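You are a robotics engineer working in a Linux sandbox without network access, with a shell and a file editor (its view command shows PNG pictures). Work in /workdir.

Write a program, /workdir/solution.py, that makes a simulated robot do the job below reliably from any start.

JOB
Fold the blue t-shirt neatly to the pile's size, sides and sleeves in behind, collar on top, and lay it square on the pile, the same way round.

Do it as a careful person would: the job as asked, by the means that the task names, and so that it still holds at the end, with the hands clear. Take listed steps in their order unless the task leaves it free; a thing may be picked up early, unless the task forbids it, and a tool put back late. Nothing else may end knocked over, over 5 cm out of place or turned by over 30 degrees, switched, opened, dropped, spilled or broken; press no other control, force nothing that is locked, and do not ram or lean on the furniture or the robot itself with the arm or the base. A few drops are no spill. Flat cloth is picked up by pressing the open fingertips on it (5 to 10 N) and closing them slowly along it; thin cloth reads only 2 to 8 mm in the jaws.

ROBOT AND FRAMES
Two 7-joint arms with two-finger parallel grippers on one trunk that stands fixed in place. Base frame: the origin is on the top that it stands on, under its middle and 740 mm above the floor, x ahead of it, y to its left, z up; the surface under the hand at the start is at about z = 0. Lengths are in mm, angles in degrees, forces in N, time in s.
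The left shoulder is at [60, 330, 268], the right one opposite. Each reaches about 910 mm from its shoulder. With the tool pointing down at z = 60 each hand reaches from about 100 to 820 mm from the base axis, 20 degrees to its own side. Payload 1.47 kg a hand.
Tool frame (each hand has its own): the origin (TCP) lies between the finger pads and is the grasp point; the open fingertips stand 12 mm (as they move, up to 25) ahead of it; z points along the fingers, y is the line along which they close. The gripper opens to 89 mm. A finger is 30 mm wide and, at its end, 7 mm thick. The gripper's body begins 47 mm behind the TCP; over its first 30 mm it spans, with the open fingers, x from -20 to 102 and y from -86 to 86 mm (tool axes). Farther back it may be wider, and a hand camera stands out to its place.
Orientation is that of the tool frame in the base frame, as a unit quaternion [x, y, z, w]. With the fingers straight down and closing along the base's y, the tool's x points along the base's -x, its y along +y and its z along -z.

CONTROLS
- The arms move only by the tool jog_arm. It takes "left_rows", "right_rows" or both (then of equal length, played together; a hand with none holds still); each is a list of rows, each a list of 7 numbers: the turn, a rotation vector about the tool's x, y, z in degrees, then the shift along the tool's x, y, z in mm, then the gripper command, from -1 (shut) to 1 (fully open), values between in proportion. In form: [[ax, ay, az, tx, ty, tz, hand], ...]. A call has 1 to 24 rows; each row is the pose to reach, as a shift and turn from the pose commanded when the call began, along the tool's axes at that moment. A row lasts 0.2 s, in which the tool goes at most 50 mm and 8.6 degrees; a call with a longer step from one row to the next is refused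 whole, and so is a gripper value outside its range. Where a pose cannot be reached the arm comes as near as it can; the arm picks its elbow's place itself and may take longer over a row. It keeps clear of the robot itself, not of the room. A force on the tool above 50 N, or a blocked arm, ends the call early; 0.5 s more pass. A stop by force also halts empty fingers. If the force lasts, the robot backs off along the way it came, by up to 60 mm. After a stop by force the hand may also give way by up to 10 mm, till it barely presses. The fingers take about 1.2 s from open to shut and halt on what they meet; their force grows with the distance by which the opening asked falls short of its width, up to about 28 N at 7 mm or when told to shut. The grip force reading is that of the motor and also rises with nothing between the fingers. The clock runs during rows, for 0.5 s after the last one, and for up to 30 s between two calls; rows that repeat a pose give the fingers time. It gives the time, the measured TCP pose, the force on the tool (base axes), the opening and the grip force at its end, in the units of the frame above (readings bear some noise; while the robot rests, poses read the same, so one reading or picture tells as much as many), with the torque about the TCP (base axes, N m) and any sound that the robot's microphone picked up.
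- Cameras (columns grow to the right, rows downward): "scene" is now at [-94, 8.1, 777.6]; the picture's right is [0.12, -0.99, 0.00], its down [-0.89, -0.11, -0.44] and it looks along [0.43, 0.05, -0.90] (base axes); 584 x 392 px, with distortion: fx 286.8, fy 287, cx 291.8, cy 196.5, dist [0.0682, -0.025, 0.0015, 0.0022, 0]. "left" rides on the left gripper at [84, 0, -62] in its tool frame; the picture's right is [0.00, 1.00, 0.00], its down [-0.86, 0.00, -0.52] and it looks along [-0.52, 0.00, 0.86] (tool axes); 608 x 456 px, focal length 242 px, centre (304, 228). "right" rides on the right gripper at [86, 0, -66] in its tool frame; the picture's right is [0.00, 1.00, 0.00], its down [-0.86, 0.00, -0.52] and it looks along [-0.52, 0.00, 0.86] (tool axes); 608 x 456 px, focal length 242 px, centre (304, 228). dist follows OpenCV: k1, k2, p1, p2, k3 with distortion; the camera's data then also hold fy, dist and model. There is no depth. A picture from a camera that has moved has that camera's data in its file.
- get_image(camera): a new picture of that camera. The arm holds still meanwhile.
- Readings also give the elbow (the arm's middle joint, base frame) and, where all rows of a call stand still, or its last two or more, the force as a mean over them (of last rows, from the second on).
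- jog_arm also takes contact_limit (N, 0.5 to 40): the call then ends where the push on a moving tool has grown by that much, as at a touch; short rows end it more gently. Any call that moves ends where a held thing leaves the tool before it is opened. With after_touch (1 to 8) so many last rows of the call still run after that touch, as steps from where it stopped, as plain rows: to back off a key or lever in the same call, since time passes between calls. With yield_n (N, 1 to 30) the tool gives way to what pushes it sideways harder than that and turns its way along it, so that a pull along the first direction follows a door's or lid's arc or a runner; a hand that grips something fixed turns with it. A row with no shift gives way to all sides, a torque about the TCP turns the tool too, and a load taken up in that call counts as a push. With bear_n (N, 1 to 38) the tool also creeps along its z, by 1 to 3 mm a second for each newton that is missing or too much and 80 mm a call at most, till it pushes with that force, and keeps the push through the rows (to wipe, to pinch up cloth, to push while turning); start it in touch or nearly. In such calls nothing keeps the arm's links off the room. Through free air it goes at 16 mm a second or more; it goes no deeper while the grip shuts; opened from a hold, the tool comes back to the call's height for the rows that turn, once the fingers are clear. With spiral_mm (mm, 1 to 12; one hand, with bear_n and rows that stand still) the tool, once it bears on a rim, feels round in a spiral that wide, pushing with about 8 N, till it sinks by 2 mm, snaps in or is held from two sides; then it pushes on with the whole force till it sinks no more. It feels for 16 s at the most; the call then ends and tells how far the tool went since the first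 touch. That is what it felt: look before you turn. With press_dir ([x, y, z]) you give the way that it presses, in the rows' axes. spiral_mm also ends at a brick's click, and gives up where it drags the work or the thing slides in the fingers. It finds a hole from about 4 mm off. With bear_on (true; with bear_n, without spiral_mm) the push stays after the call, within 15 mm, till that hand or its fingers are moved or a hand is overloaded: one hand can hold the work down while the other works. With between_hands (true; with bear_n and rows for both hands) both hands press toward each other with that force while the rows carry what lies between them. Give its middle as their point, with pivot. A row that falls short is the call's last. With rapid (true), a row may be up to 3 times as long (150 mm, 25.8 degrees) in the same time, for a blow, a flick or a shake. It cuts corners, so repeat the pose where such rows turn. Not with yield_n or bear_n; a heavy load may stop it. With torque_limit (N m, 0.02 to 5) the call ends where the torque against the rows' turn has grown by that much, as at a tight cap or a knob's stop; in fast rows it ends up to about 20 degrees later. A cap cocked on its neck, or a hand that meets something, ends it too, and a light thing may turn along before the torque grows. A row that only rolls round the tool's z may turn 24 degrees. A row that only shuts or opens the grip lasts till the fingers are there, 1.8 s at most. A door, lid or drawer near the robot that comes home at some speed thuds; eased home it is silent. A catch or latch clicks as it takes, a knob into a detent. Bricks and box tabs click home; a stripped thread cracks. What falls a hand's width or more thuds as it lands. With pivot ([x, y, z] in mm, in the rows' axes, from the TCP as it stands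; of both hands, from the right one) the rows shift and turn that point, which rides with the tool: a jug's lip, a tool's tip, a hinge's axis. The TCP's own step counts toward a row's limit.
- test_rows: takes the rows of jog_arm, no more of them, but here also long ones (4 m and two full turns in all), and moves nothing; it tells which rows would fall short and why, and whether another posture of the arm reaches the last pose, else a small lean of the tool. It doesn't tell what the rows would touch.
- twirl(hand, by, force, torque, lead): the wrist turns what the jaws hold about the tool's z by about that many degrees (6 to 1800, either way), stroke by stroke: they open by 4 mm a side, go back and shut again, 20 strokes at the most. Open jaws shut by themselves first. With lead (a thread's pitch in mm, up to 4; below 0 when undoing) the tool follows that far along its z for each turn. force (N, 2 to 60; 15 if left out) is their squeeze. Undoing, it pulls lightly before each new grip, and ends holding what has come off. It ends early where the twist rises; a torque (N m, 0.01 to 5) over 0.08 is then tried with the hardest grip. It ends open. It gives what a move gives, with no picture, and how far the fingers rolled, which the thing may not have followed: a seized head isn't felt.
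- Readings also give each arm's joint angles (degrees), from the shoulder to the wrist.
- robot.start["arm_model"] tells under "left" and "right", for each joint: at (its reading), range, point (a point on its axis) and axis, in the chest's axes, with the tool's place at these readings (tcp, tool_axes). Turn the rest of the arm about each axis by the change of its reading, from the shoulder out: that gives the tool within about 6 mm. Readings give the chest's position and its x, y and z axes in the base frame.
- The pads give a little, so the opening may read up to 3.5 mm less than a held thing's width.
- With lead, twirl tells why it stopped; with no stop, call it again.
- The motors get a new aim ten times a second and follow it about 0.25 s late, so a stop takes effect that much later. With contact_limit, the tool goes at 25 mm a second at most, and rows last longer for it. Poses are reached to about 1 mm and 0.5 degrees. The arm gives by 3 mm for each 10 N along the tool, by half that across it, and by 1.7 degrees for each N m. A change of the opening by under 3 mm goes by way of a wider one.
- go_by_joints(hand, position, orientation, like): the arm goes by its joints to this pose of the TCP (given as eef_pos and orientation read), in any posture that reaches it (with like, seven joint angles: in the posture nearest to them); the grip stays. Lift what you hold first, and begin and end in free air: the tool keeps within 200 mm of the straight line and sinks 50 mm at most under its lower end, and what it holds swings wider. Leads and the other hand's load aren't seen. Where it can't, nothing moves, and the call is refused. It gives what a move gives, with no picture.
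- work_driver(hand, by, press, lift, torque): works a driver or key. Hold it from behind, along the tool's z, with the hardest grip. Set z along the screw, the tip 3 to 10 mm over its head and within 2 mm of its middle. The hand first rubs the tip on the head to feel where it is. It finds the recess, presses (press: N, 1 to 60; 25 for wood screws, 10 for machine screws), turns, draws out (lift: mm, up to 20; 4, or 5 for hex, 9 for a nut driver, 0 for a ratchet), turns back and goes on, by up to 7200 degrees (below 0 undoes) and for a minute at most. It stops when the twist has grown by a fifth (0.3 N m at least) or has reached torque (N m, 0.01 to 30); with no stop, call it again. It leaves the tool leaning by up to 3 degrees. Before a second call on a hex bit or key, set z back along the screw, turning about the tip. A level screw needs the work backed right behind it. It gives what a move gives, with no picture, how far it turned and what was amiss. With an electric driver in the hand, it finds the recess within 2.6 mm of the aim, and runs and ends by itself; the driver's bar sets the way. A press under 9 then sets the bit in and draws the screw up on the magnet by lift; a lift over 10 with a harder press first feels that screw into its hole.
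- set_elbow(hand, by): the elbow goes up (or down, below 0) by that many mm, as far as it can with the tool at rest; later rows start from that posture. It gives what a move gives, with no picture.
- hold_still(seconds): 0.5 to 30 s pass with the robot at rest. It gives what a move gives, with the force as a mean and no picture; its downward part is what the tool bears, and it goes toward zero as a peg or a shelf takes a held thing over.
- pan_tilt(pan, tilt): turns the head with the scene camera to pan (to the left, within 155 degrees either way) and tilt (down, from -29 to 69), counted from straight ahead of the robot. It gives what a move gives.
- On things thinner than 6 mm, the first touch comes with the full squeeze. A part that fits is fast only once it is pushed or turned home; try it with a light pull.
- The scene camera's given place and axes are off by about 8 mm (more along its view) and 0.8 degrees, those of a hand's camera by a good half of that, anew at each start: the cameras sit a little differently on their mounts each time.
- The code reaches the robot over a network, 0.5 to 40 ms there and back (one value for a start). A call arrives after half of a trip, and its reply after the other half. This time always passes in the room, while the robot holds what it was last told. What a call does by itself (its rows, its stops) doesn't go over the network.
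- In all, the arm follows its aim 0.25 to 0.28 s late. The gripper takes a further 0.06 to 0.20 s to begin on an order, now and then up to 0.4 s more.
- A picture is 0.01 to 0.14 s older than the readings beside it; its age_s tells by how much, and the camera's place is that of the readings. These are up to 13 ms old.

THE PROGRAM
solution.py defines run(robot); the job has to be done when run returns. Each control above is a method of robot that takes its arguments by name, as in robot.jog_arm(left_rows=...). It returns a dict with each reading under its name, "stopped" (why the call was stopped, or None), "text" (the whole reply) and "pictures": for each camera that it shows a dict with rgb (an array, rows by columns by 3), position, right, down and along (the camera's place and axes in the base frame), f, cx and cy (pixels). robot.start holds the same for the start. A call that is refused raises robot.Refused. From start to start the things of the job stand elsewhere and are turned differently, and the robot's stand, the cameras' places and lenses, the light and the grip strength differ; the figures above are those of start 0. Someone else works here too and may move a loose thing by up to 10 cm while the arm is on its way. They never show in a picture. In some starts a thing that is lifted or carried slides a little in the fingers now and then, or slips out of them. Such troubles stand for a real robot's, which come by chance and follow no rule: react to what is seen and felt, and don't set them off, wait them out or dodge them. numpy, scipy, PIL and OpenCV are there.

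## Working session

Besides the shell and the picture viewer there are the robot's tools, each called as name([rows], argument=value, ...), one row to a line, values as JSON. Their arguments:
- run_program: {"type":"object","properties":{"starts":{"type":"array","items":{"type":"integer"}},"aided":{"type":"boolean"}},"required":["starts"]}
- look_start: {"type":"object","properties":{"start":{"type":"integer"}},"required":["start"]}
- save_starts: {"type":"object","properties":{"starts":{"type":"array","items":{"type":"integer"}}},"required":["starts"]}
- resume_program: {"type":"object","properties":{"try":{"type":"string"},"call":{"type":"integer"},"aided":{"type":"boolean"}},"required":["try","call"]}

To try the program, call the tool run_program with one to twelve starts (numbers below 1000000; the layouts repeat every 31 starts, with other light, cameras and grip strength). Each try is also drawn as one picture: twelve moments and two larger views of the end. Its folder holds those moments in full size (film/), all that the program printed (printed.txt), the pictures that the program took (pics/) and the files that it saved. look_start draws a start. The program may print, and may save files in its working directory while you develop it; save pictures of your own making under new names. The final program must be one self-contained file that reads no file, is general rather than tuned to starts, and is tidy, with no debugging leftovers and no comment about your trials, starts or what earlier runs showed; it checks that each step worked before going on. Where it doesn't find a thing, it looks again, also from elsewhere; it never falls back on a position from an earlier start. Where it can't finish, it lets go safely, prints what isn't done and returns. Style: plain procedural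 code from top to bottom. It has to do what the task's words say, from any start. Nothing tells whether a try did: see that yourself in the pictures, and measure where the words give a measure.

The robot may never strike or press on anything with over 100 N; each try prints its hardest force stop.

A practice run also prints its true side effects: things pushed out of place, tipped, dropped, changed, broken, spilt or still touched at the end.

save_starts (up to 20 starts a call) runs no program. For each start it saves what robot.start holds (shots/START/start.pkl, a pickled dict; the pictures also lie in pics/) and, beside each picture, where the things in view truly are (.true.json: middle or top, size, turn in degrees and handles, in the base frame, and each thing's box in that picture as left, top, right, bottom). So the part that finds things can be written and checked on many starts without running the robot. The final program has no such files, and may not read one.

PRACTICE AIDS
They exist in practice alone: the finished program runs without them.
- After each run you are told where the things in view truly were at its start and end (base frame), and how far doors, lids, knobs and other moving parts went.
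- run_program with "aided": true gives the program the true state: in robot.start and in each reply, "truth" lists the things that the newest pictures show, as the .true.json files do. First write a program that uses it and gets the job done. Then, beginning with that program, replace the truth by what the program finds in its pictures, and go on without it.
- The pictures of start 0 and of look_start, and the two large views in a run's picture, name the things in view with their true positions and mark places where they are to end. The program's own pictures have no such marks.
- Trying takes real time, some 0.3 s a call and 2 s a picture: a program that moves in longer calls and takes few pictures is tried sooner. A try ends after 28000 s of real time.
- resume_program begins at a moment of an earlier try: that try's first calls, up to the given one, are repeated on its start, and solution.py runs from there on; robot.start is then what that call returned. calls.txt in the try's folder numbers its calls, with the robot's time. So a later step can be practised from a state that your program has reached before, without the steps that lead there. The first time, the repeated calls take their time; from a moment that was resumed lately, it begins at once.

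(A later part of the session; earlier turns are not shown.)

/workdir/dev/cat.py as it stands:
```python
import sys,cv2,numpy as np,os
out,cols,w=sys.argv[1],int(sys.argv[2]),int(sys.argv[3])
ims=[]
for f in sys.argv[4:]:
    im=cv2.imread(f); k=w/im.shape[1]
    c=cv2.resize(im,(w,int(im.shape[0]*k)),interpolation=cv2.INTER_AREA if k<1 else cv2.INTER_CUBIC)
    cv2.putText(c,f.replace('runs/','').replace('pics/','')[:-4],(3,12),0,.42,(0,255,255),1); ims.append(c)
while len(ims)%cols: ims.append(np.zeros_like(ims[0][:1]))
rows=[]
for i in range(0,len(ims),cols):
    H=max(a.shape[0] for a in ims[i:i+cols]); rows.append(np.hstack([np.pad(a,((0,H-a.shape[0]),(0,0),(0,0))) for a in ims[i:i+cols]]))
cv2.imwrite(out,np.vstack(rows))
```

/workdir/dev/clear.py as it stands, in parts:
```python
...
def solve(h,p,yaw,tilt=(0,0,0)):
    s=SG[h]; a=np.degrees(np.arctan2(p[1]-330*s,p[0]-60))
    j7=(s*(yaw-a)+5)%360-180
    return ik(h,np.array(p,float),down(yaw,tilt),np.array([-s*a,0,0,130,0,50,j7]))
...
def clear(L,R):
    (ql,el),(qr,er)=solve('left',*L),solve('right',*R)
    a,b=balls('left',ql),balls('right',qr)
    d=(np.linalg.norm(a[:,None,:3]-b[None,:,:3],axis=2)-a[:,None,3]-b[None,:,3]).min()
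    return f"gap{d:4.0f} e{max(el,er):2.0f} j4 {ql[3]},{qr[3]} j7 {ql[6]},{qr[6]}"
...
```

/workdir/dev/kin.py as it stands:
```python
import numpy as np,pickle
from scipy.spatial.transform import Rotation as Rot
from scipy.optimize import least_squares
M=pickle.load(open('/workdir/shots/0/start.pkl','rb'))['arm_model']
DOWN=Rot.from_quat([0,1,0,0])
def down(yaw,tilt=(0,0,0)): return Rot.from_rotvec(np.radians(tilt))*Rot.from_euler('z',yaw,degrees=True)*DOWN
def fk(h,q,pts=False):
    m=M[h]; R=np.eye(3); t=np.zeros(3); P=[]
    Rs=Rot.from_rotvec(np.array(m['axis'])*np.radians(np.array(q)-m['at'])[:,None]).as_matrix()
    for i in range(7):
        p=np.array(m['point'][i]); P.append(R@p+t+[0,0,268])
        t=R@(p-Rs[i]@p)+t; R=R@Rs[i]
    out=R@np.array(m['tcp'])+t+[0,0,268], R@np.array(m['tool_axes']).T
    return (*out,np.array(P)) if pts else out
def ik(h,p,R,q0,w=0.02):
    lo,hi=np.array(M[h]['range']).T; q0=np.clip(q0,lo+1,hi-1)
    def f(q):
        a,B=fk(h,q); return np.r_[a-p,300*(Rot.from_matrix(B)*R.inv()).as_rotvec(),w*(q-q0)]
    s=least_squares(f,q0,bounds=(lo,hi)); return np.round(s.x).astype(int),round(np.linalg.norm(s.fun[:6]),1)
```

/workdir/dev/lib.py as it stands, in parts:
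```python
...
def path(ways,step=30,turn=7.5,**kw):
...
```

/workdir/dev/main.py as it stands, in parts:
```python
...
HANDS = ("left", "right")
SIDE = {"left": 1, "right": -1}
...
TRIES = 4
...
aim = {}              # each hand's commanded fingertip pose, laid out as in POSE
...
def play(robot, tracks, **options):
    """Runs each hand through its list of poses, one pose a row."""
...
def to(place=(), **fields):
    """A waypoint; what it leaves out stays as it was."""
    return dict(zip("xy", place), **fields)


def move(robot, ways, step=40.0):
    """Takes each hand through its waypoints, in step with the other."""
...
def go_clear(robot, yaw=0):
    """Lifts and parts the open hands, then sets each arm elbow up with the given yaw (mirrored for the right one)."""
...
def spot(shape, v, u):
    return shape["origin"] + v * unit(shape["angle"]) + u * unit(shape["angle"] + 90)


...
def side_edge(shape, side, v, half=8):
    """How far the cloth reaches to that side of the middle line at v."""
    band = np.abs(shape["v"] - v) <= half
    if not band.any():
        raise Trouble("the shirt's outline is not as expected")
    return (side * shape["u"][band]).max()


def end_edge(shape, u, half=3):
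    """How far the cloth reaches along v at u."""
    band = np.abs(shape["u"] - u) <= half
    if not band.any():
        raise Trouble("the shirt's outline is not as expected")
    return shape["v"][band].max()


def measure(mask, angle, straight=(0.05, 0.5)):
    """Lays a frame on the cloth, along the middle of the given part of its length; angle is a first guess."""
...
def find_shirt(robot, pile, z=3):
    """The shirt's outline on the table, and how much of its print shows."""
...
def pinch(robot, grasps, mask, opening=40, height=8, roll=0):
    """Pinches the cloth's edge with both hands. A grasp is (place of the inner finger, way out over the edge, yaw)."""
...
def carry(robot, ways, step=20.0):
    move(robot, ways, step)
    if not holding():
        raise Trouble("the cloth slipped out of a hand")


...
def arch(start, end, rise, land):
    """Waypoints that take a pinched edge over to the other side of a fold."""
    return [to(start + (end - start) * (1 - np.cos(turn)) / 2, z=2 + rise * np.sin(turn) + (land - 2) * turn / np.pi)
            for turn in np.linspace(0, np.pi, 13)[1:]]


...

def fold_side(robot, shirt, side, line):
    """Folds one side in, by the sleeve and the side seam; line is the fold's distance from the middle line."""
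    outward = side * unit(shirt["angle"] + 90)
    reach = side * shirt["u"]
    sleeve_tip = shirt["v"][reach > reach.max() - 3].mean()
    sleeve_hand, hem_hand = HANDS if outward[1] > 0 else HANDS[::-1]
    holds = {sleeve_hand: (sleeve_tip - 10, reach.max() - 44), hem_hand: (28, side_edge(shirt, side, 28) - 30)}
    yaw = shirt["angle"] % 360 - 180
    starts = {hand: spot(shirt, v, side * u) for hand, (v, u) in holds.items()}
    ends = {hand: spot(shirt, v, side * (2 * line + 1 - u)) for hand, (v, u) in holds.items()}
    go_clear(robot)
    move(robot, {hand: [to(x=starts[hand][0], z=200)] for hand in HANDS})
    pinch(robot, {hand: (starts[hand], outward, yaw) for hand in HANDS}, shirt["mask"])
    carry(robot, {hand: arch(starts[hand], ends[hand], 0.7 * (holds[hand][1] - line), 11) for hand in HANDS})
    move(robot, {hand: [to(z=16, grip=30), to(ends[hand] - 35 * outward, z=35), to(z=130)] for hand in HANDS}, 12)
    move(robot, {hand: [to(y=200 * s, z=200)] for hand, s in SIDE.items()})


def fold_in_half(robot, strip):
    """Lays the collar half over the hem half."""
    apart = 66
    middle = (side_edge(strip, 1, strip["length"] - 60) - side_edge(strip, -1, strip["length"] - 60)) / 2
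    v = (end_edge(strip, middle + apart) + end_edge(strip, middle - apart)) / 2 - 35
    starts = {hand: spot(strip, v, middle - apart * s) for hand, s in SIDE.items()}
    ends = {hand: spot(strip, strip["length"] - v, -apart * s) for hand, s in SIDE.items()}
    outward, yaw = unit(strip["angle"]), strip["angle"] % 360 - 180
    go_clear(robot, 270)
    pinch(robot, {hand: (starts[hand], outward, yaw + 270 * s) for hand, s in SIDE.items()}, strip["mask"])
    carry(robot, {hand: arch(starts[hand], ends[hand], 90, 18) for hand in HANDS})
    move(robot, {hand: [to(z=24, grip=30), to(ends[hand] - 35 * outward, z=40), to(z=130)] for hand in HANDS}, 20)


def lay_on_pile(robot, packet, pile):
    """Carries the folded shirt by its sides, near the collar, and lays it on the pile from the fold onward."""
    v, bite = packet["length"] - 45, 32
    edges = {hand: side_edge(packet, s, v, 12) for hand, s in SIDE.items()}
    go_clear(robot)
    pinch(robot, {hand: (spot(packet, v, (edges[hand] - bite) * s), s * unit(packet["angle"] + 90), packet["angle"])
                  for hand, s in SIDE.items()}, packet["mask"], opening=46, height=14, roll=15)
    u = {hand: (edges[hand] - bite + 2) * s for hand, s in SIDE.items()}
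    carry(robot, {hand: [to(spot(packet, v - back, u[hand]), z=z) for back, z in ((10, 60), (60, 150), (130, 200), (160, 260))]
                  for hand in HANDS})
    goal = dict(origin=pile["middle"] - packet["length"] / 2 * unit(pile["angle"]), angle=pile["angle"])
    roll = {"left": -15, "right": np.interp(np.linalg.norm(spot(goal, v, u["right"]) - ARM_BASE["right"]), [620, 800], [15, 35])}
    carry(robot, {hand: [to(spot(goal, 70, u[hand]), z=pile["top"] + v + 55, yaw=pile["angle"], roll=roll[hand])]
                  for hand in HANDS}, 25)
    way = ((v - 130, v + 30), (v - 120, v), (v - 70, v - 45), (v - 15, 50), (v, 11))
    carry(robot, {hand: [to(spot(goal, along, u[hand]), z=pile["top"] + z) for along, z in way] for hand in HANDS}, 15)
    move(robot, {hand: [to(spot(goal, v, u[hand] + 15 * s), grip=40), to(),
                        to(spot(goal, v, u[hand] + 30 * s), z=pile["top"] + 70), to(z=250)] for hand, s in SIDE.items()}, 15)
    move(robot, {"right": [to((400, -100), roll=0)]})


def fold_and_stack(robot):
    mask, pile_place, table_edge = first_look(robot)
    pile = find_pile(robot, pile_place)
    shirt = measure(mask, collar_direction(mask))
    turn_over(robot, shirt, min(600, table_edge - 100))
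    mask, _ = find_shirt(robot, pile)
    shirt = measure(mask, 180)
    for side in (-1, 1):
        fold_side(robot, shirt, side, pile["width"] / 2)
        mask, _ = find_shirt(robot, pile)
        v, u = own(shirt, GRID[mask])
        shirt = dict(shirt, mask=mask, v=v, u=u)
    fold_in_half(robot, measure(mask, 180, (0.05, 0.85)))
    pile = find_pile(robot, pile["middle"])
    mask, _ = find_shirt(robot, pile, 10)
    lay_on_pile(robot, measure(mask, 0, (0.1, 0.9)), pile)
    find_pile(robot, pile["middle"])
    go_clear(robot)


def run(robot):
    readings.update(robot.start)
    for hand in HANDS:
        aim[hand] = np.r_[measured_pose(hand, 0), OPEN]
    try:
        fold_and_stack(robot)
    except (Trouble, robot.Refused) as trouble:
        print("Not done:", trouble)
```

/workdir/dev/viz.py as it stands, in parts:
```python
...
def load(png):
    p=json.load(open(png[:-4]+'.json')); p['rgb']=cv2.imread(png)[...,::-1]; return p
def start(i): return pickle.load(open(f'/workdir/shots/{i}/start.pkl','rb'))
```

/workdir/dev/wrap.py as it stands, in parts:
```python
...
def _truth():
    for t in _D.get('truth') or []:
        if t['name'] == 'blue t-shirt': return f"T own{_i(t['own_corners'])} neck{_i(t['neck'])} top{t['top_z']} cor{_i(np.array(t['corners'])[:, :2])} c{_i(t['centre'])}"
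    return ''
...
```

View /workdir/m1.png

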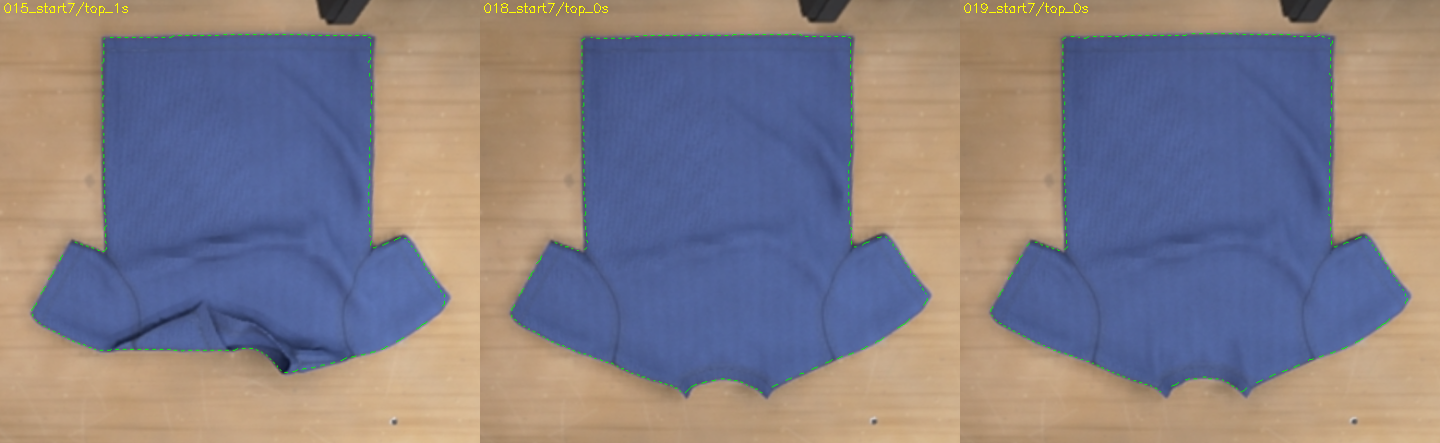

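```bash
cd /workdir; python - <<'E'
s=open('dev/main.py').read()
s=s.replace('''def fold_side(robot, shirt, side, line):''','''def smooth_collar(robot, shirt, length):
    """Strokes a collar that lies folded back outward, while the other hand holds the shirt down."""
    yaw = shirt["angle"] % 360 - 180
    hold, start = spot(shirt, 75, 0), spot(shirt, length - 165, 0)
    go_clear(robot)
    move(robot, {"left": [to((hold[0], 130), z=200, yaw=yaw + 180), to(hold, z=80), to(z=0)]})
    play(robot, {"left": [aim["left"]] * 4}, bear_n=8, bear_on=True)
    move(robot, {"right": [to((start[0], -100), z=150, yaw=yaw), to(start, z=80, grip=80), to(z=4)]})
    move(robot, {"right": [to(spot(shirt, length + 10, 0)), to(z=130), to((250, -200))]}, 20)


def fold_side(robot, shirt, side, line):''')
old=s[s.index("    holds = {sleeve_hand:"):s.index("def fold_in_half")]
new='''    holds = {sleeve_hand: (sleeve_tip - 10, reach.max() - V['sb']), hem_hand: (V['hv'], side_edge(shirt, side, 28) - V['hb'])}
    yaw = shirt["angle"] % 360 - 180
    starts = {hand: spot(shirt, v, side * u) for hand, (v, u) in holds.items()}
    ends = {hand: spot(shirt, v, side * (2 * line - u)) for hand, (v, u) in holds.items()}
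    go_clear(robot)
    move(robot, {hand: [to(x=starts[hand][0], z=200)] for hand in HANDS})
    pinch(robot, {hand: (starts[hand], outward, yaw) for hand in HANDS}, shirt["mask"])
    K = {sleeve_hand: V['s'], hem_hand: V['h']}
    carry(robot, {hand: arch(starts[hand], ends[hand], 0.7 * (holds[hand][1] - line), K[hand][0]) for hand in HANDS})
    move(robot, {hand: [to(z=K[hand][1], grip=K[hand][2]), to(), to(ends[hand] - K[hand][3] * outward, z=K[hand][4]), to(z=130)] for hand in HANDS}, V['step'])
    move(robot, {hand: [to(y=200 * s, z=200)] for hand, s in SIDE.items()})


'''
s=s.replace(old,new)
s=s.replace('''spot(strip, strip["length"] - v, -apart * s)''','''spot(strip, strip["length"] - v - 12, -apart * s)''')
s=s.replace('''v, bite = packet["length"] - 45, 32''','''v, bite = packet["length"] - 52, 36''').replace("opening=46, height=14, roll=15","opening=50, height=14, roll=18")
s=s.replace('''    mask, _ = find_shirt(robot, pile)
    shirt = measure(mask, 180)
''','''    length = shirt["length"]
    for attempt in range(TRIES):
        shirt = measure(find_shirt(robot, pile)[0], 180)
        if min(end_edge(shirt, 50, 12), end_edge(shirt, -50, 12)) > length - 20:
            break
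        smooth_collar(robot, shirt, length)
''').replace('pile["width"] / 2)','pile["width"] / 2 + 6)')
open('dev/main.py','w').write(s)
import json,glob,sys
sys.path.insert(0,'dev')
ids={}
import pickle
for i in range(31):
    st=pickle.load(open(f'shots/{i}/start.pkl','rb'))
    f=glob.glob(f'shots/{i}/pics/*scene.true.json')[0]; t=json.load(open(f))
    t=t if isinstance(t,list) else t.get('things',t)
    c=[x for x in t if x['name']=='blue t-shirt'][0]['centre']
    ids[(int(c[0]),int(c[1]))]=i
w=open('dev/wrap.py').read()
w=w.replace("def run(robot):\n    try:",f"IDS = {ids}\nV = {{}}\ndef variant(i): pass\ndef run(robot):\n    for t in robot.start.get('truth') or []:\n        if t['name'] == 'blue t-shirt': variant(IDS.get((int(t['centre'][0]), int(t['centre'][1])), -1))\n    try:")
open('dev/wrap.py','w').write(w); print(ids)
E
cat > dev/v1.py <<'E'
def variant(i):
    # s/h: land z, z at opening, opening, retreat, z after retreat
    V.update(sb=44,hv=32,hb=30,step=20)
    V.update({0:dict(s=(35,35,30,70,35),h=(11,14,40,0,45)),
              1:dict(s=(22,22,36,75,22),h=(16,18,30,12,45),step=48),
              2:dict(s=(22,22,36,65,24),h=(20,20,36,30,26),sb=35,hb=27),
              3:dict(s=(50,50,30,70,40),h=(25,25,36,0,50),sb=38)}[{7:0,19:1,21:2,14:3,10:1,16:2,17:0,25:3,11:0,13:1,22:2,30:3}[i]])
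E
cat dev/main.py dev/wrap.py dev/v1.py > solution.py; python -c "import solution"
```

```text
{(307, -30): 0, (316, -35): 1, (260, -2): 2, (328, -22): 3, (254, -27): 4, (323, -63): 5, (302, -44): 6, (315, 63): 7, (251, -33): 8, (334, -50): 9, (260, 80): 10, (315, -101): 11, (296, -57): 12, (316, -51): 13, (283, -14): 14, (293, -29): 15, (301, -21): 16, (306, 59): 17, (269, -26): 18, (276, 41): 19, (275, -44): 20, (278, -74): 21, (333, -36): 22, (285, -28): 23, (291, -56): 24, (301, -89): 25, (292, -28): 26, (257, -5): 27, (252, -63): 28, (312, -59): 29, (289, -40): 30}
```

run_program(starts=[7,17,19,10,21,16,14,25], aided=true)

```text
start 7: the program ran to its end; ended at 229 s after 118 calls; force stops 0; side effects: shop tee is still touched; picture: runs/020_start7/film.png
truly, at the start (base frame, mm): blue t-shirt middle [315.0, 63.0, 2.0], its own corners (two of the hem, then the upper outer ends) [[83.0, 169.0, 2.0], [145.0, -126.0, 2.0], [460.0, -142.0, 3.0], [367.0, 309.0, 3.0]], the middle of its top edge [491.0, 99.0, 2.0], 100% lying open; folded blue t-shirt middle [287.0, 483.0, 51.0], turned -90.0 degrees; folded blue t-shirt middle [288.0, 478.0, 10.0], turned -91.0 degrees; safety goggles middle [384.0, 855.0, 247.0], turned -90.0 degrees
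truly, at the end (base frame, mm): blue t-shirt middle [181.0, 481.0, 197.0], its own corners (two of the hem, then the upper outer ends) [[252.0, 547.0, 227.0], [267.0, 391.0, 240.0], [194.0, 501.0, 168.0], [203.0, 463.0, 179.0]], the middle of its top edge [254.0, 505.0, 194.0], 23% lying open; folded blue t-shirt middle [287.0, 483.0, 51.0], turned -90.0 degrees; folded blue t-shirt middle [282.0, 484.0, 30.0], turned -89.0 degrees; folded blue t-shirt middle [288.0, 478.0, 10.0], turned -91.0 degrees; safety goggles middle [384.0, 855.0, 247.0], turned -90.0 degrees
Not done: the left hand fell short of its aim

start 17: the program ran to its end; ended at 221 s after 119 calls; force stops 0; side effects: shop tee is still touched; picture: runs/020_start17/film.png
truly, at the start (base frame, mm): blue t-shirt middle [306.0, 59.0, 2.0], its own corners (two of the hem, then the upper outer ends) [[68.0, 147.0, 2.0], [151.0, -142.0, 2.0], [467.0, -134.0, 3.0], [340.0, 308.0, 3.0]], the middle of its top edge [480.0, 109.0, 2.0], 100% lying open; folded blue t-shirt middle [287.0, 483.0, 51.0], turned -90.0 degrees; folded blue t-shirt middle [282.0, 484.0, 30.0], turned -89.0 degrees; folded blue t-shirt middle [288.0, 478.0, 10.0], turned -91.0 degrees
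truly, at the end (base frame, mm): blue t-shirt middle [184.0, 483.0, 203.0], its own corners (two of the hem, then the upper outer ends) [[270.0, 536.0, 225.0], [263.0, 431.0, 230.0], [196.0, 495.0, 180.0], [184.0, 447.0, 207.0]], the middle of its top edge [255.0, 494.0, 200.0], 21% lying open; folded blue t-shirt middle [287.0, 483.0, 51.0], turned -90.0 degrees; folded blue t-shirt middle [282.0, 484.0, 30.0], turned -89.0 degrees; folded blue t-shirt middle [288.0, 478.0, 10.0], turned -91.0 degrees; safety goggles middle [384.0, 855.0, 247.0], turned -90.0 degrees
Not done: the left hand fell short of its aim

start 19: the program ran to its end; ended at 227 s after 118 calls; force stops 0; side effects: shop tee is still touched; picture: runs/020_start19/film.png
truly, at the start (base frame, mm): blue t-shirt middle [276.0, 41.0, 2.0], its own corners (two of the hem, then the upper outer ends) [[29.0, 99.0, 2.0], [147.0, -178.0, 2.0], [460.0, -131.0, 3.0], [278.0, 292.0, 3.0]], the middle of its top edge [442.0, 112.0, 2.0], 100% lying open; folded blue t-shirt middle [237.0, 483.0, 51.0], turned -90.0 degrees; folded blue t-shirt middle [238.0, 478.0, 10.0], turned -91.0 degrees
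truly, at the end (base frame, mm): blue t-shirt middle [162.0, 484.0, 216.0], its own corners (two of the hem, then the upper outer ends) [[231.0, 546.0, 234.0], [245.0, 395.0, 255.0], [173.0, 506.0, 203.0], [181.0, 451.0, 216.0]], the middle of its top edge [239.0, 512.0, 218.0], 23% lying open; folded blue t-shirt middle [237.0, 483.0, 51.0], turned -90.0 degrees; folded blue t-shirt middle [232.0, 484.0, 30.0], turned -89.0 degrees; folded blue t-shirt middle [238.0, 478.0, 10.0], turned -91.0 degrees; safety goggles middle [334.0, 855.0, 247.0], turned -90.0 degrees
Not done: the left hand fell short of its aim

start 10: the program ran to its end; ended at 260 s after 133 calls; force stops 0; side effects: shop tee is still touched; picture: runs/020_start10/film.png
truly, at the start (base frame, mm): blue t-shirt middle [260.0, 80.0, 2.0], its own corners (two of the hem, then the upper outer ends) [[60.0, 237.0, 2.0], [50.0, -63.0, 3.0], [353.0, -154.0, 3.0], [369.0, 306.0, 3.0]], the middle of its top edge [440.0, 74.0, 2.0], 100% lying open; folded blue t-shirt middle [287.0, 483.0, 51.0], turned -90.0 degrees; folded blue t-shirt middle [282.0, 484.0, 30.0], turned -89.0 degrees; folded blue t-shirt middle [288.0, 478.0, 10.0], turned -91.0 degrees
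truly, at the end (base frame, mm): blue t-shirt middle [174.0, 481.0, 197.0], its own corners (two of the hem, then the upper outer ends) [[229.0, 539.0, 216.0], [251.0, 434.0, 224.0], [189.0, 513.0, 193.0], [189.0, 456.0, 201.0]], the middle of its top edge [245.0, 507.0, 204.0], 19% lying open; folded blue t-shirt middle [287.0, 483.0, 51.0], turned -90.0 degrees; folded blue t-shirt middle [282.0, 484.0, 30.0], turned -89.0 degrees; folded blue t-shirt middle [288.0, 478.0, 10.0], turned -91.0 degrees; safety goggles middle [384.0, 855.0, 247.0], turned -90.0 degrees
Not done: the left hand fell short of its aim

start 21: the program ran to its end; ended at 225 s after 119 calls; force stops 0; side effects: shop tee is still touched; picture: runs/020_start21/film.png
truly, at the start (base frame, mm): blue t-shirt middle [278.0, -74.0, 2.0], its own corners (two of the hem, then the upper outer ends) [[137.0, 138.0, 2.0], [35.0, -145.0, 2.0], [295.0, -324.0, 3.0], [452.0, 108.0, 3.0]], the middle of its top edge [448.0, -135.0, 2.0], 100% lying open; folded blue t-shirt middle [287.0, 383.0, 51.0], turned -90.0 degrees; folded blue t-shirt middle [282.0, 384.0, 30.0], turned -89.0 degrees; folded blue t-shirt middle [288.0, 378.0, 10.0], turned -91.0 degrees
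truly, at the end (base frame, mm): blue t-shirt middle [167.0, 381.0, 184.0], its own corners (two of the hem, then the upper outer ends) [[234.0, 435.0, 198.0], [236.0, 332.0, 209.0], [177.0, 412.0, 178.0], [173.0, 356.0, 197.0]], the middle of its top edge [245.0, 386.0, 194.0], 19% lying open; folded blue t-shirt middle [287.0, 383.0, 51.0], turned -90.0 degrees; folded blue t-shirt middle [282.0, 384.0, 30.0], turned -89.0 degrees; folded blue t-shirt middle [288.0, 378.0, 10.0], turned -91.0 degrees; safety goggles middle [384.0, 755.0, 247.0], turned -90.0 degrees
Not done: the left hand fell short of its aim

start 16: the program ran to its end; ended at 220 s after 119 calls; force stops 0; side effects: shop tee is still touched; picture: runs/020_start16/film.png
truly, at the start (base frame, mm): blue t-shirt middle [301.0, -21.0, 2.0], its own corners (two of the hem, then the upper outer ends) [[59.0, 55.0, 2.0], [156.0, -230.0, 2.0], [471.0, -207.0, 3.0], [323.0, 229.0, 3.0]], the middle of its top edge [472.0, 37.0, 2.0], 100% lying open; folded blue t-shirt middle [287.0, 433.0, 51.0], turned -90.0 degrees; folded blue t-shirt middle [282.0, 434.0, 30.0], turned -89.0 degrees; folded blue t-shirt middle [288.0, 428.0, 10.0], turned -91.0 degrees
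truly, at the end (base frame, mm): blue t-shirt middle [182.0, 433.0, 204.0], its own corners (two of the hem, then the upper outer ends) [[239.0, 490.0, 228.0], [239.0, 393.0, 215.0], [202.0, 455.0, 198.0], [192.0, 415.0, 206.0]], the middle of its top edge [253.0, 443.0, 205.0], 18% lying open; folded blue t-shirt middle [287.0, 433.0, 51.0], turned -90.0 degrees; folded blue t-shirt middle [282.0, 434.0, 30.0], turned -89.0 degrees; folded blue t-shirt middle [288.0, 428.0, 10.0], turned -91.0 degrees; safety goggles middle [384.0, 805.0, 247.0], turned -90.0 degrees
Not done: the left hand fell short of its aim

start 14: the program ran to its end; ended at 262 s after 135 calls; force stops 0; side effects: shop tee is still touched; picture: runs/020_start14/film.png
truly, at the start (base frame, mm): blue t-shirt middle [283.0, -14.0, 2.0], its own corners (two of the hem, then the upper outer ends) [[49.0, 88.0, 2.0], [116.0, -206.0, 3.0], [432.0, -216.0, 3.0], [330.0, 233.0, 3.0]], the middle of its top edge [458.0, 26.0, 2.0], 100% lying open; folded blue t-shirt middle [287.0, 433.0, 51.0], turned -90.0 degrees; folded blue t-shirt middle [282.0, 434.0, 30.0], turned -89.0 degrees; folded blue t-shirt middle [288.0, 428.0, 10.0], turned -91.0 degrees
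truly, at the end (base frame, mm): blue t-shirt middle [180.0, 428.0, 196.0], its own corners (two of the hem, then the upper outer ends) [[258.0, 485.0, 220.0], [264.0, 385.0, 215.0], [188.0, 467.0, 186.0], [210.0, 426.0, 195.0]], the middle of its top edge [252.0, 436.0, 205.0], 20% lying open; folded blue t-shirt middle [287.0, 433.0, 51.0], turned -90.0 degrees; folded blue t-shirt middle [282.0, 434.0, 30.0], turned -89.0 degrees; folded blue t-shirt middle [288.0, 428.0, 10.0], turned -91.0 degrees; safety goggles middle [384.0, 805.0, 247.0], turned -90.0 degrees
Not done: the left hand fell short of its aim

start 25: the program ran to its end; ended at 247 s after 133 calls; force stops 0; side effects: none; picture: runs/020_start25/film.png
truly, at the start (base frame, mm): blue t-shirt middle [301.0, -89.0, 2.0], its own corners (two of the hem, then the upper outer ends) [[166.0, 126.0, 2.0], [56.0, -154.0, 2.0], [311.0, -340.0, 3.0], [480.0, 88.0, 3.0]], the middle of its top edge [469.0, -155.0, 2.0], 100% lying open; folded blue t-shirt middle [287.0, 333.0, 51.0], turned -90.0 degrees; folded blue t-shirt middle [282.0, 334.0, 30.0], turned -89.0 degrees; folded blue t-shirt middle [288.0, 328.0, 10.0], turned -91.0 degrees
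truly, at the end (base frame, mm): blue t-shirt middle [276.0, 338.0, 76.0], its own corners (two of the hem, then the upper outer ends) [[358.0, 375.0, 72.0], [349.0, 312.0, 68.0], [290.0, 363.0, 66.0], [285.0, 307.0, 76.0]], the middle of its top edge [351.0, 336.0, 84.0], 23% lying open; folded blue t-shirt middle [287.0, 335.0, 51.0], turned -90.0 degrees; folded blue t-shirt middle [282.0, 334.0, 30.0], turned -89.0 degrees; folded blue t-shirt middle [288.0, 328.0, 10.0], turned -91.0 degrees
```

```bash
cd /workdir; cat > dev/rep.py <<'E'
import sys,glob,re,os,subprocess
run=sys.argv[1]; which=sys.argv[2]; starts=sys.argv[3:]
# which: comma list of stage indices counted from the strip (0 = strip, -2 = flat, 2 = packet, 3 = final)
files=[]
for s in starts:
    d=f'runs/{run}_start{s}'; L=open(d+'/log.txt').read().split('\n')
    tops=sorted(glob.glob(d+'/top_*.png'),key=lambda f:int(re.search(r'top_(\d+)',f).group(1)))
    ps=[i for i,f in enumerate(tops) if f.endswith('p.png')]
    k=ps[1]-1 if len(ps)>1 else len(tops)-1
    for w in which.split(','):
        i=k+int(w); files.append(tops[i] if 0<=i<len(tops) else tops[-1])
subprocess.run(['python','dev/cat.py','m1.png',os.environ.get('C','4'),os.environ.get('W','400')]+files)
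E
for s in 7 17 19 10 21 16 14 25; do echo == $s; grep shirt runs/020_start$s/log.txt | tail -2 | sed 's/cor\[.*//' ; done; for s in 7 21 25; do tail -9 runs/020_start$s/joints.txt | head -20| cut -c1-150; echo; done; python dev/rep.py 020 0,2 7 17 19 10 21 16 14 25
```

```text
== 7
shirt 3 [364,-2] [394,179] 0.9 area 65396 white 0 T own[[556,57,15],[552,-83,25],[272,4,29],[266,-34,16]] neck[182,-1,2] top31.0 
shirt 5 [469,-12] [214,182] 88.6 area 33361 white 1712 T own[[555,61,14],[553,-116,17],[476,24,5],[475,-39,9]] neck[551,6,7] top44.0 
== 17
shirt 3 [366,-6] [390,175] 0.0 area 63761 white 0 T own[[552,55,31],[545,-75,22],[263,15,26],[270,-39,15]] neck[184,3,2] top31.0 
shirt 5 [467,-11] [178,189] 0.0 area 31262 white 1699 T own[[555,43,19],[546,-65,19],[466,1,5],[464,-47,9]] neck[534,4,6] top41.0 
== 19
shirt 3 [322,1] [389,182] 2.5 area 66050 white 0 T own[[511,55,17],[510,-74,30],[218,26,21],[220,-30,14]] neck[141,1,2] top30.0 
shirt 5 [430,-12] [182,214] 2.2 area 33156 white 2034 T own[[508,55,15],[508,-116,12],[435,19,5],[442,-29,9]] neck[510,14,14] top41.0 
== 10
shirt 4 [362,4] [386,176] 0.9 area 63952 white 0 T own[[549,56,17],[548,-47,23],[258,34,24],[262,-23,13]] neck[185,3,2] top33.0 
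shirt 6 [477,1] [190,191] 3.3 area 32067 white 1548 T own[[550,57,14],[555,-51,13],[497,33,5],[489,-23,9]] neck[561,17,9] top40.0 
== 21
shirt 3 [370,0] [186,391] 89.4 area 67953 white 0 T own[[558,53,17],[552,-49,16],[268,29,24],[269,-26,13]] neck[186,2,2] top27.0 
shirt 5 [475,-1] [190,178] 88.3 area 31902 white 1711 T own[[554,48,18],[552,-55,13],[488,26,4],[486,-31,9]] neck[527,-2,25] top48.0 
== 16
shirt 3 [374,1] [385,187] 0.6 area 67576 white 0 T own[[556,62,12],[553,-44,19],[267,30,23],[274,-24,13]] neck[193,1,2] top26.0 
shirt 5 [484,2] [189,191] 90.0 area 32705 white 1582 T own[[555,63,11],[551,-41,10],[507,28,5],[495,-18,9]] neck[567,10,7] top37.0 
== 14
shirt 4 [334,7] [387,186] 8.6 area 62159 white 0 T own[[505,117,28],[524,-18,22],[231,37,26],[221,-5,27]] neck[157,-15,2] top35.0 
shirt 6 [435,29] [178,198] 7.3 area 32003 white 1395 T own[[510,105,20],[526,-16,22],[436,67,5],[465,27,9]] neck[515,37,14] top51.0 
== 25
shirt 3 [373,4] [389,176] 0.7 area 63866 white 0 T own[[556,74,21],[555,-60,29],[275,38,22],[280,-31,17]] neck[189,0,2] top34.0 
shirt 5 [485,7] [184,176] 2.5 area 29222 white 1643 T own[[561,46,14],[561,-24,10],[502,32,5],[495,-31,12]] neck[550,6,33] top48.0 
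210.7 go_ [399,200,284][23,-22,-2,129,0,73,-159]w88.9 [399,-200,283][24,-22,-3,130,-1,72,-158]w88.3
211.5 go_ [399,200,284][23,-22,-2,129,0,73,-159]w88.9 [400,-200,285][24,-22,-3,129,-1,73,-158]w88.3
213.9 jog [514,89,74][5,19,19,125,20,32,-176]w50.2 [507,-102,74][6,17,17,127,23,32,-175]w50.2
215.0 jog [511,88,37][3,24,22,126,18,26,-176]w50.2 [505,-103,38][2,22,21,128,21,26,-175]w50.2
216.1 jog [512,85,31][4,25,21,125,17,26,-175]w50.2 [506,-100,31][3,23,21,128,21,25,-175]w50.2
218.1 jog [512,64,32][5,26,22,124,18,24,-173]w6.7 [507,-76,30][6,25,20,125,20,25,-172]w6.5
222.4 jog [350,68,281][5,-28,25,135,30,65,-165]w6.7 [344,-73,281][6,-30,24,136,30,65,-162]w6.0
227.1 jog [265,557,264][42,-80,-56,128,-43,109,-176]w6.7 [267,408,261][49,42,35,72,-18,39,-100]w6.0
228.5 jog [208,554,246][40,-96,-50,133,-47,121,-171]w6.7 [225,405,248][51,39,34,79,-20,34,-95]w6.0

206.4 go_ [400,200,285][23,-22,-2,129,-1,73,-158]w88.8 [398,-200,286][23,-22,-2,129,0,73,-159]w88.9
207.2 go_ [400,200,285][23,-22,-2,129,-1,73,-158]w88.8 [400,-200,285][23,-22,-2,130,-1,73,-158]w88.9
209.9 jog [515,88,71][1,20,23,125,18,31,-174]w49.9 [510,-91,70][13,18,11,125,25,32,-175]w50.1
210.8 jog [516,89,39][-3,25,27,125,12,26,-172]w49.9 [509,-92,39][8,22,17,126,23,27,-175]w50.1
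212.0 jog [515,87,31][-2,27,27,125,11,26,-171]w49.9 [509,-90,31][8,24,17,126,23,26,-175]w50.2
213.9 jog [515,63,31][0,28,27,123,11,24,-169]w7.2 [511,-67,31][10,25,17,124,22,26,-172]w6.9
218.1 jog [354,70,281][-3,-29,31,134,33,67,-169]w6.8 [349,-60,282][11,-27,21,135,28,63,-158]w6.1
222.6 jog [268,449,262][29,-67,-46,143,-26,94,-175]w6.8 [267,314,260][39,29,40,89,-14,46,-102]w6.1
225.3 jog [194,450,228][28,-94,-46,152,-36,111,-167]w6.8 [194,312,237][43,25,40,98,-16,39,-94]w6.1

231.3 jog [325,425,272][54,-76,-51,137,-37,98,-157]w40.0 [401,-100,273][-4,-16,34,123,9,71,-154]w39.5
233.2 jog [399,418,284][68,-59,-54,128,-44,95,-153]w88.5 [399,-198,286][-6,-24,23,129,10,74,-167]w88.8
234.9 go_ [400,200,285][23,-22,-2,129,-1,73,-158]w88.5 [399,-198,286][-6,-24,23,129,10,74,-167]w88.8
236.2 go_ [400,200,285][23,-22,-2,130,-1,73,-158]w88.5 [400,-200,285][22,-22,-1,130,0,72,-159]w88.8
237.6 jog [344,197,315][24,-14,-4,116,6,99,-160]w88.5 [400,-199,286][22,-22,-1,130,0,72,-159]w88.8
239.0 jog [345,337,312][17,-19,-15,120,-4,101,-176]w88.5 [400,-199,286][22,-22,-1,130,0,72,-159]w88.8
244.9 jog [400,337,286][18,-28,-16,133,-8,75,-173]w88.5 [400,-199,285][22,-22,-1,129,0,73,-159]w88.8
246.7 go_ [400,201,285][26,-22,-4,129,-2,73,-157]w88.5 [400,-200,285][22,-22,-1,129,0,73,-159]w88.8
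247.4 go_ [400,200,285][26,-22,-4,129,-2,73,-157]w88.5 [400,-199,284][22,-22,-1,129,0,73,-159]w88.8
```

View /workdir/m1.png

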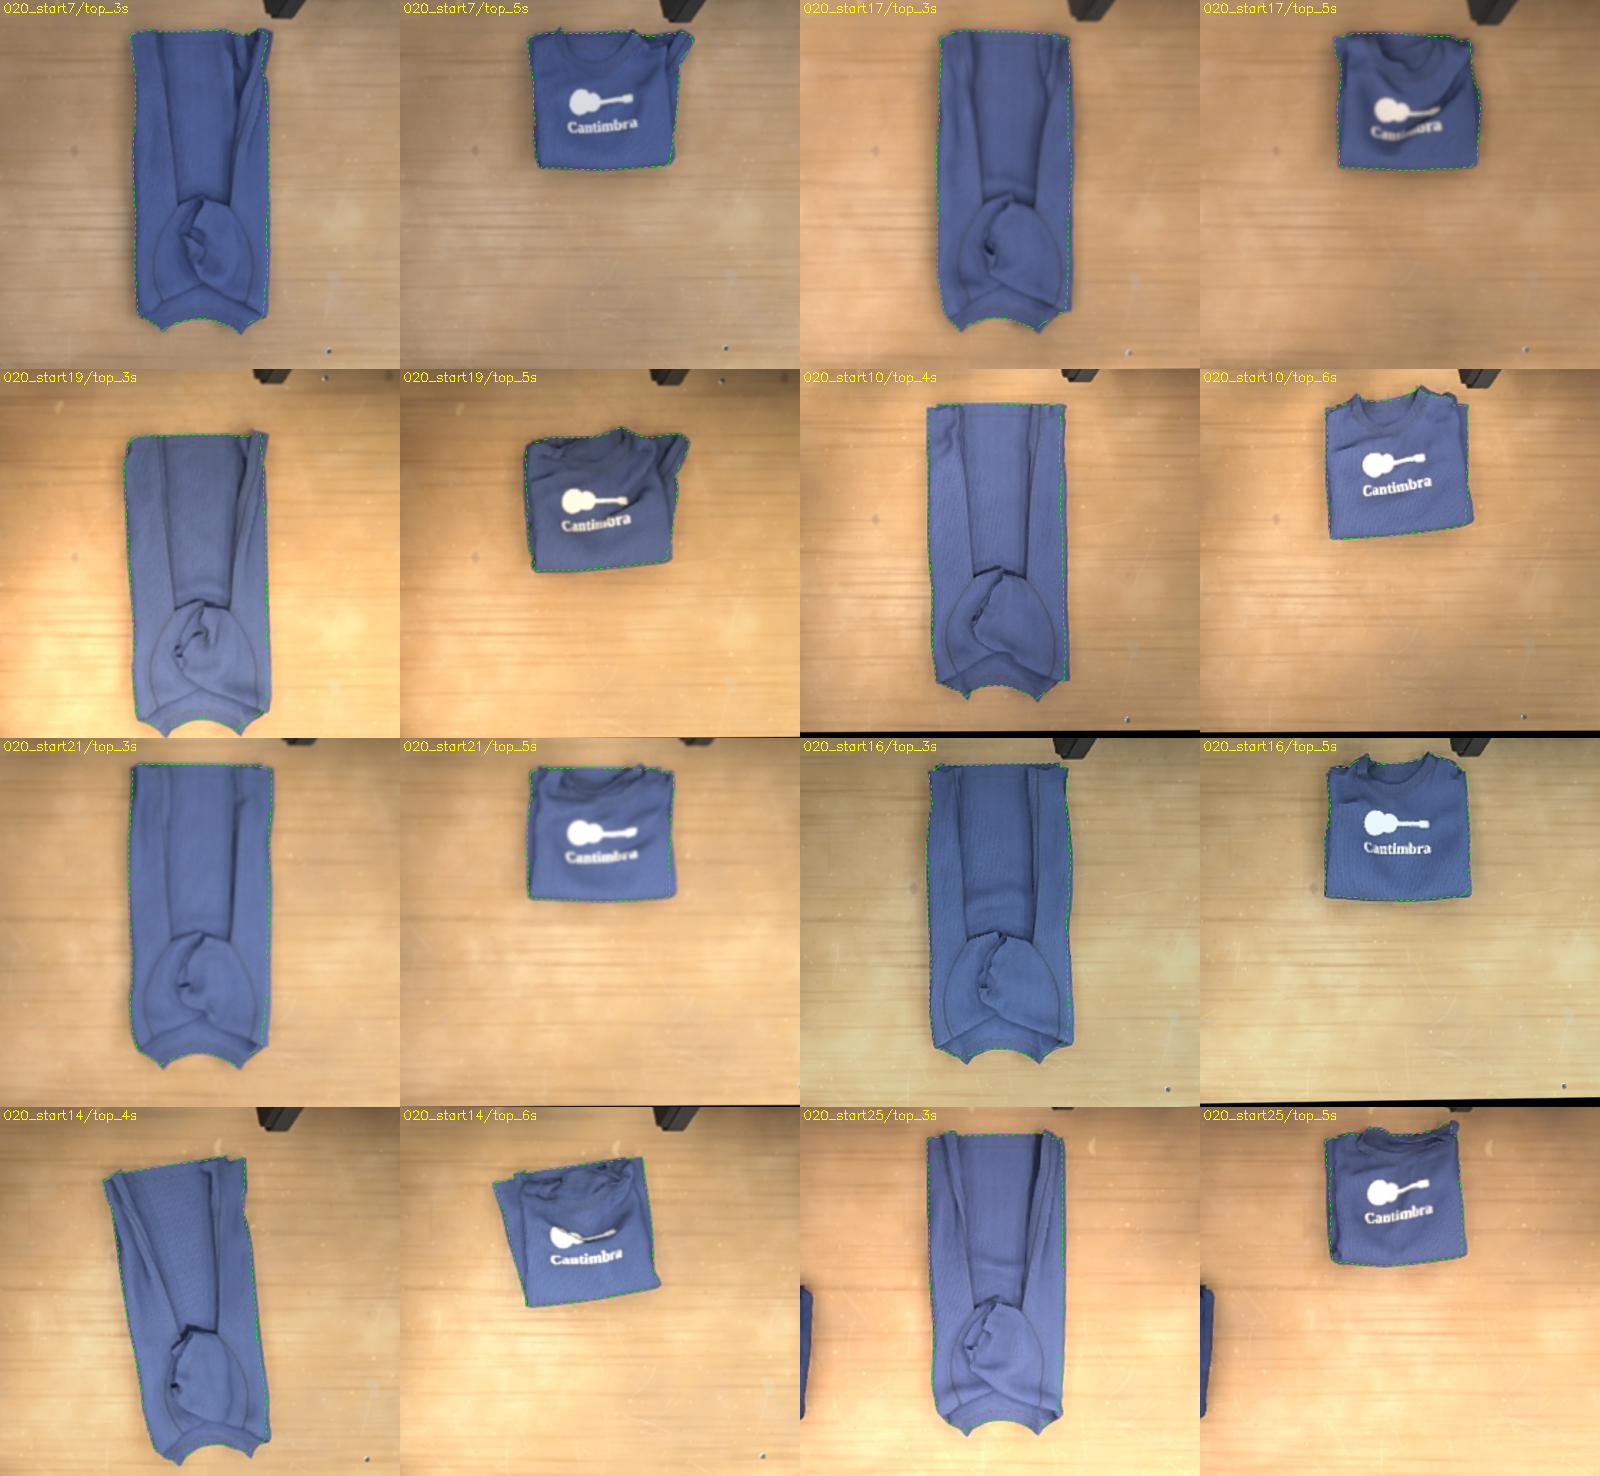

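```bash
cd /workdir; python - <<'E'
import sys; sys.path.insert(0,'/workdir/dev')
from clear import *
def T(p,yaw,pitch,roll):
    R=down(yaw,(roll,-pitch,0)); return (np.array(p,float)-25*R.apply([0,0,1]),yaw,(roll,-pitch,0))
for px,py in [(287,333),(287,383),(287,483),(237,483)]:
  for dx,z in ((-25,255),(-72,215),(45,72)):
   for pit in (0,-15):
    rr=np.interp(np.hypot(px+45-60,py-56+330),[620,800],[15,35])
    L=T((px+dx,py+56,z),180,pit,-15); R=T((px+dx,py-56,z),0,0,rr)
    print(px,py,dx,pit,*solve('left',*L),*solve('right',*R),clear(L,R)[:8])
E
grep -v pile runs/020_start14/log.txt | cut -c1-200 | head -9;  python dev/cat.py m1.png 4 400 runs/020_start14/top_[1-4]s.png runs/020_start10/top_[12]s.png runs/020_start25/top_6p.png runs/020_start19/top_1s.png
```

```text
287 333 -25 0 [-18 -50 -10 147   6  88 -25] 0.0 [  67   16    2   94    8   51 -115] 0.0 gap  40 
287 333 -25 -15 [-17 -35  -7 138   4  96 -22] 0.0 [  67   16    2   94    8   51 -115] 0.0 gap  44 
287 333 -72 0 [-26 -60 -10 158   4  89 -30] 0.0 [  72   15    2  103    7   43 -110] 0.0 gap  30 
287 333 -72 -15 [-22 -44  -6 150   3  94 -26] 0.0 [  72   15    2  103    7   43 -110] 0.0 gap  30 
287 333 45 0 [-12 -20 -11 161  14  46 -32] 0.0 [  57   34    8   99    9   29 -124] 0.0 gap  35 
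287 333 45 -15 [-15  -7  -5 148  10  59 -26] 0.0 [  57   34    8   99    9   29 -124] 0.0 gap  39 
287 383 -25 0 [-29 -42  -9 143   6  88 -36] 0.0 [  67   22    4   88    9   46 -114] 0.0 gap  47 
287 383 -25 -15 [-28 -29  -4 134   3  96 -32] 0.0 [  67   22    4   88    9   46 -114] 0.0 gap  48 
287 383 -72 0 [-38 -50  -9 153   4  87 -43] 0.0 [  72   21    4   97    8   38 -110] 0.0 gap  -1 
287 383 -72 -15 [-35 -37  -3 146   1  92 -37] 0.0 [  72   21    4   97    8   38 -110] 0.0 gap  -1 
287 383 45 0 [-22 -15  -9 156  14  48 -41] 0.0 [  57   40   11   92    9   26 -124] 0.0 gap  43 
287 383 45 -15 [-24  -4  -3 143   7  61 -32] 0.0 [  57   40   11   92    9   26 -124] 0.0 gap  51 
287 483 -25 0 [-46 -26  -6 132   6  86 -53] 0.0 [  68   38    8   70    8   39 -113] 0.0 gap  48 
287 483 -25 -15 [-45 -16   0 124   0  94 -46] 0.0 [  68   38    8   70    8   39 -113] 0.0 gap  48 
287 483 -72 0 [-54 -30  -6 142   5  81 -60] 0.0 [  72   36    7   79    7   31 -109] 0.0 gap  -1 
287 483 -72 -15 [-52 -21   1 135  -2  88 -51] 0.0 [  72   36    7   79    7   31 -109] 0.0 gap  -1 
287 483 45 0 [-40  -3  -4 143  14  51 -54] 0.0 [  59   56   14   70    8   23 -123] 0.0 gap  63 
287 483 45 -15 [-39   6   0 132   2  63 -41] 0.0 [  59   56   14   70    8   23 -123] 0.0 gap  66 
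237 483 -25 0 [-54 -31  -6 136   5  88 -59] 0.0 [  73   35    6   74    6   38 -107] 0.0 gap  16 
237 483 -25 -15 [-53 -23   1 129  -2  95 -52] 0.0 [  73   35    6   74    6   38 -107] 0.0 gap  16 
237 483 -72 0 [-63 -35  -5 145   3  84 -68] 0.0 [  77   35    5   81    5   31 -103] 0.0 gap -30 
237 483 -72 -15 [-61 -28   3 140  -4  89 -58] 0.0 [  77   35    5   81    5   31 -103] 0.0 gap -30 
237 483 45 0 [-45  -9  -5 150  11  52 -58] 0.0 [  63   52   12   76    6   21 -117] 0.0 gap  61 
237 483 45 -15 [-43  -1   0 140   1  62 -44] 0.0 [  63   52   12   76    6   21 -117] 0.0 gap  60 
first [81,-60] 12.7 [397,298,125243] wall 701.0 [-1.5  2.7  4.4  0.5 -0.   0.2] [ 2.4  5.9  2.5 -0.1 -0.2  0. ]
pinch 57.5 [356,159,2] w3.5 [423,-141,2] w4.1
shirt 1 [355,15] [336,452] 8.1 area 108509 white 0 T own[[497,191,2],[540,-103,9],[250,-219,11],[183,213,9]] neck[253,1,6] top34.0 cor[[497,191],[183,213],[260,-226],[540,-103]] c[325,13,4]
shirt 2 [331,12] [385,453] 8.4 area 120130 white 0 T own[[496,190,2],[540,-102,9],[250,-220,9],[182,213,8]] neck[155,-17,2] top16.0 cor[[496,190],[182,213],[250,-220],[540,-102]] c[319,12,3]
pinch 128.4 [206,184,2] w5.1 [471,152,2] w4.1
shirt 3 [345,-57] [388,308] 10.6 area 90099 white 0 T own[[499,125,24],[543,-98,9],[255,-221,10],[219,-7,34]] neck[156,-15,2] top35.0 cor[[497,131],[142,47],[265,-228],[543,-98]] c[326,-11,6]
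pinch 163.0 [505,-76,2] w3.0 [267,-190,2] w3.6
shirt 4 [334,7] [387,186] 8.6 area 62159 white 0 T own[[505,117,28],[524,-18,22],[231,37,26],[221,-5,27]] neck[157,-15,2] top35.0 cor[[501,128],[144,47],[168,-81],[531,-56]] c[325,12,9]
pinch 201.9 [180,55,4] w3.8 [197,-76,4] w3.2
```

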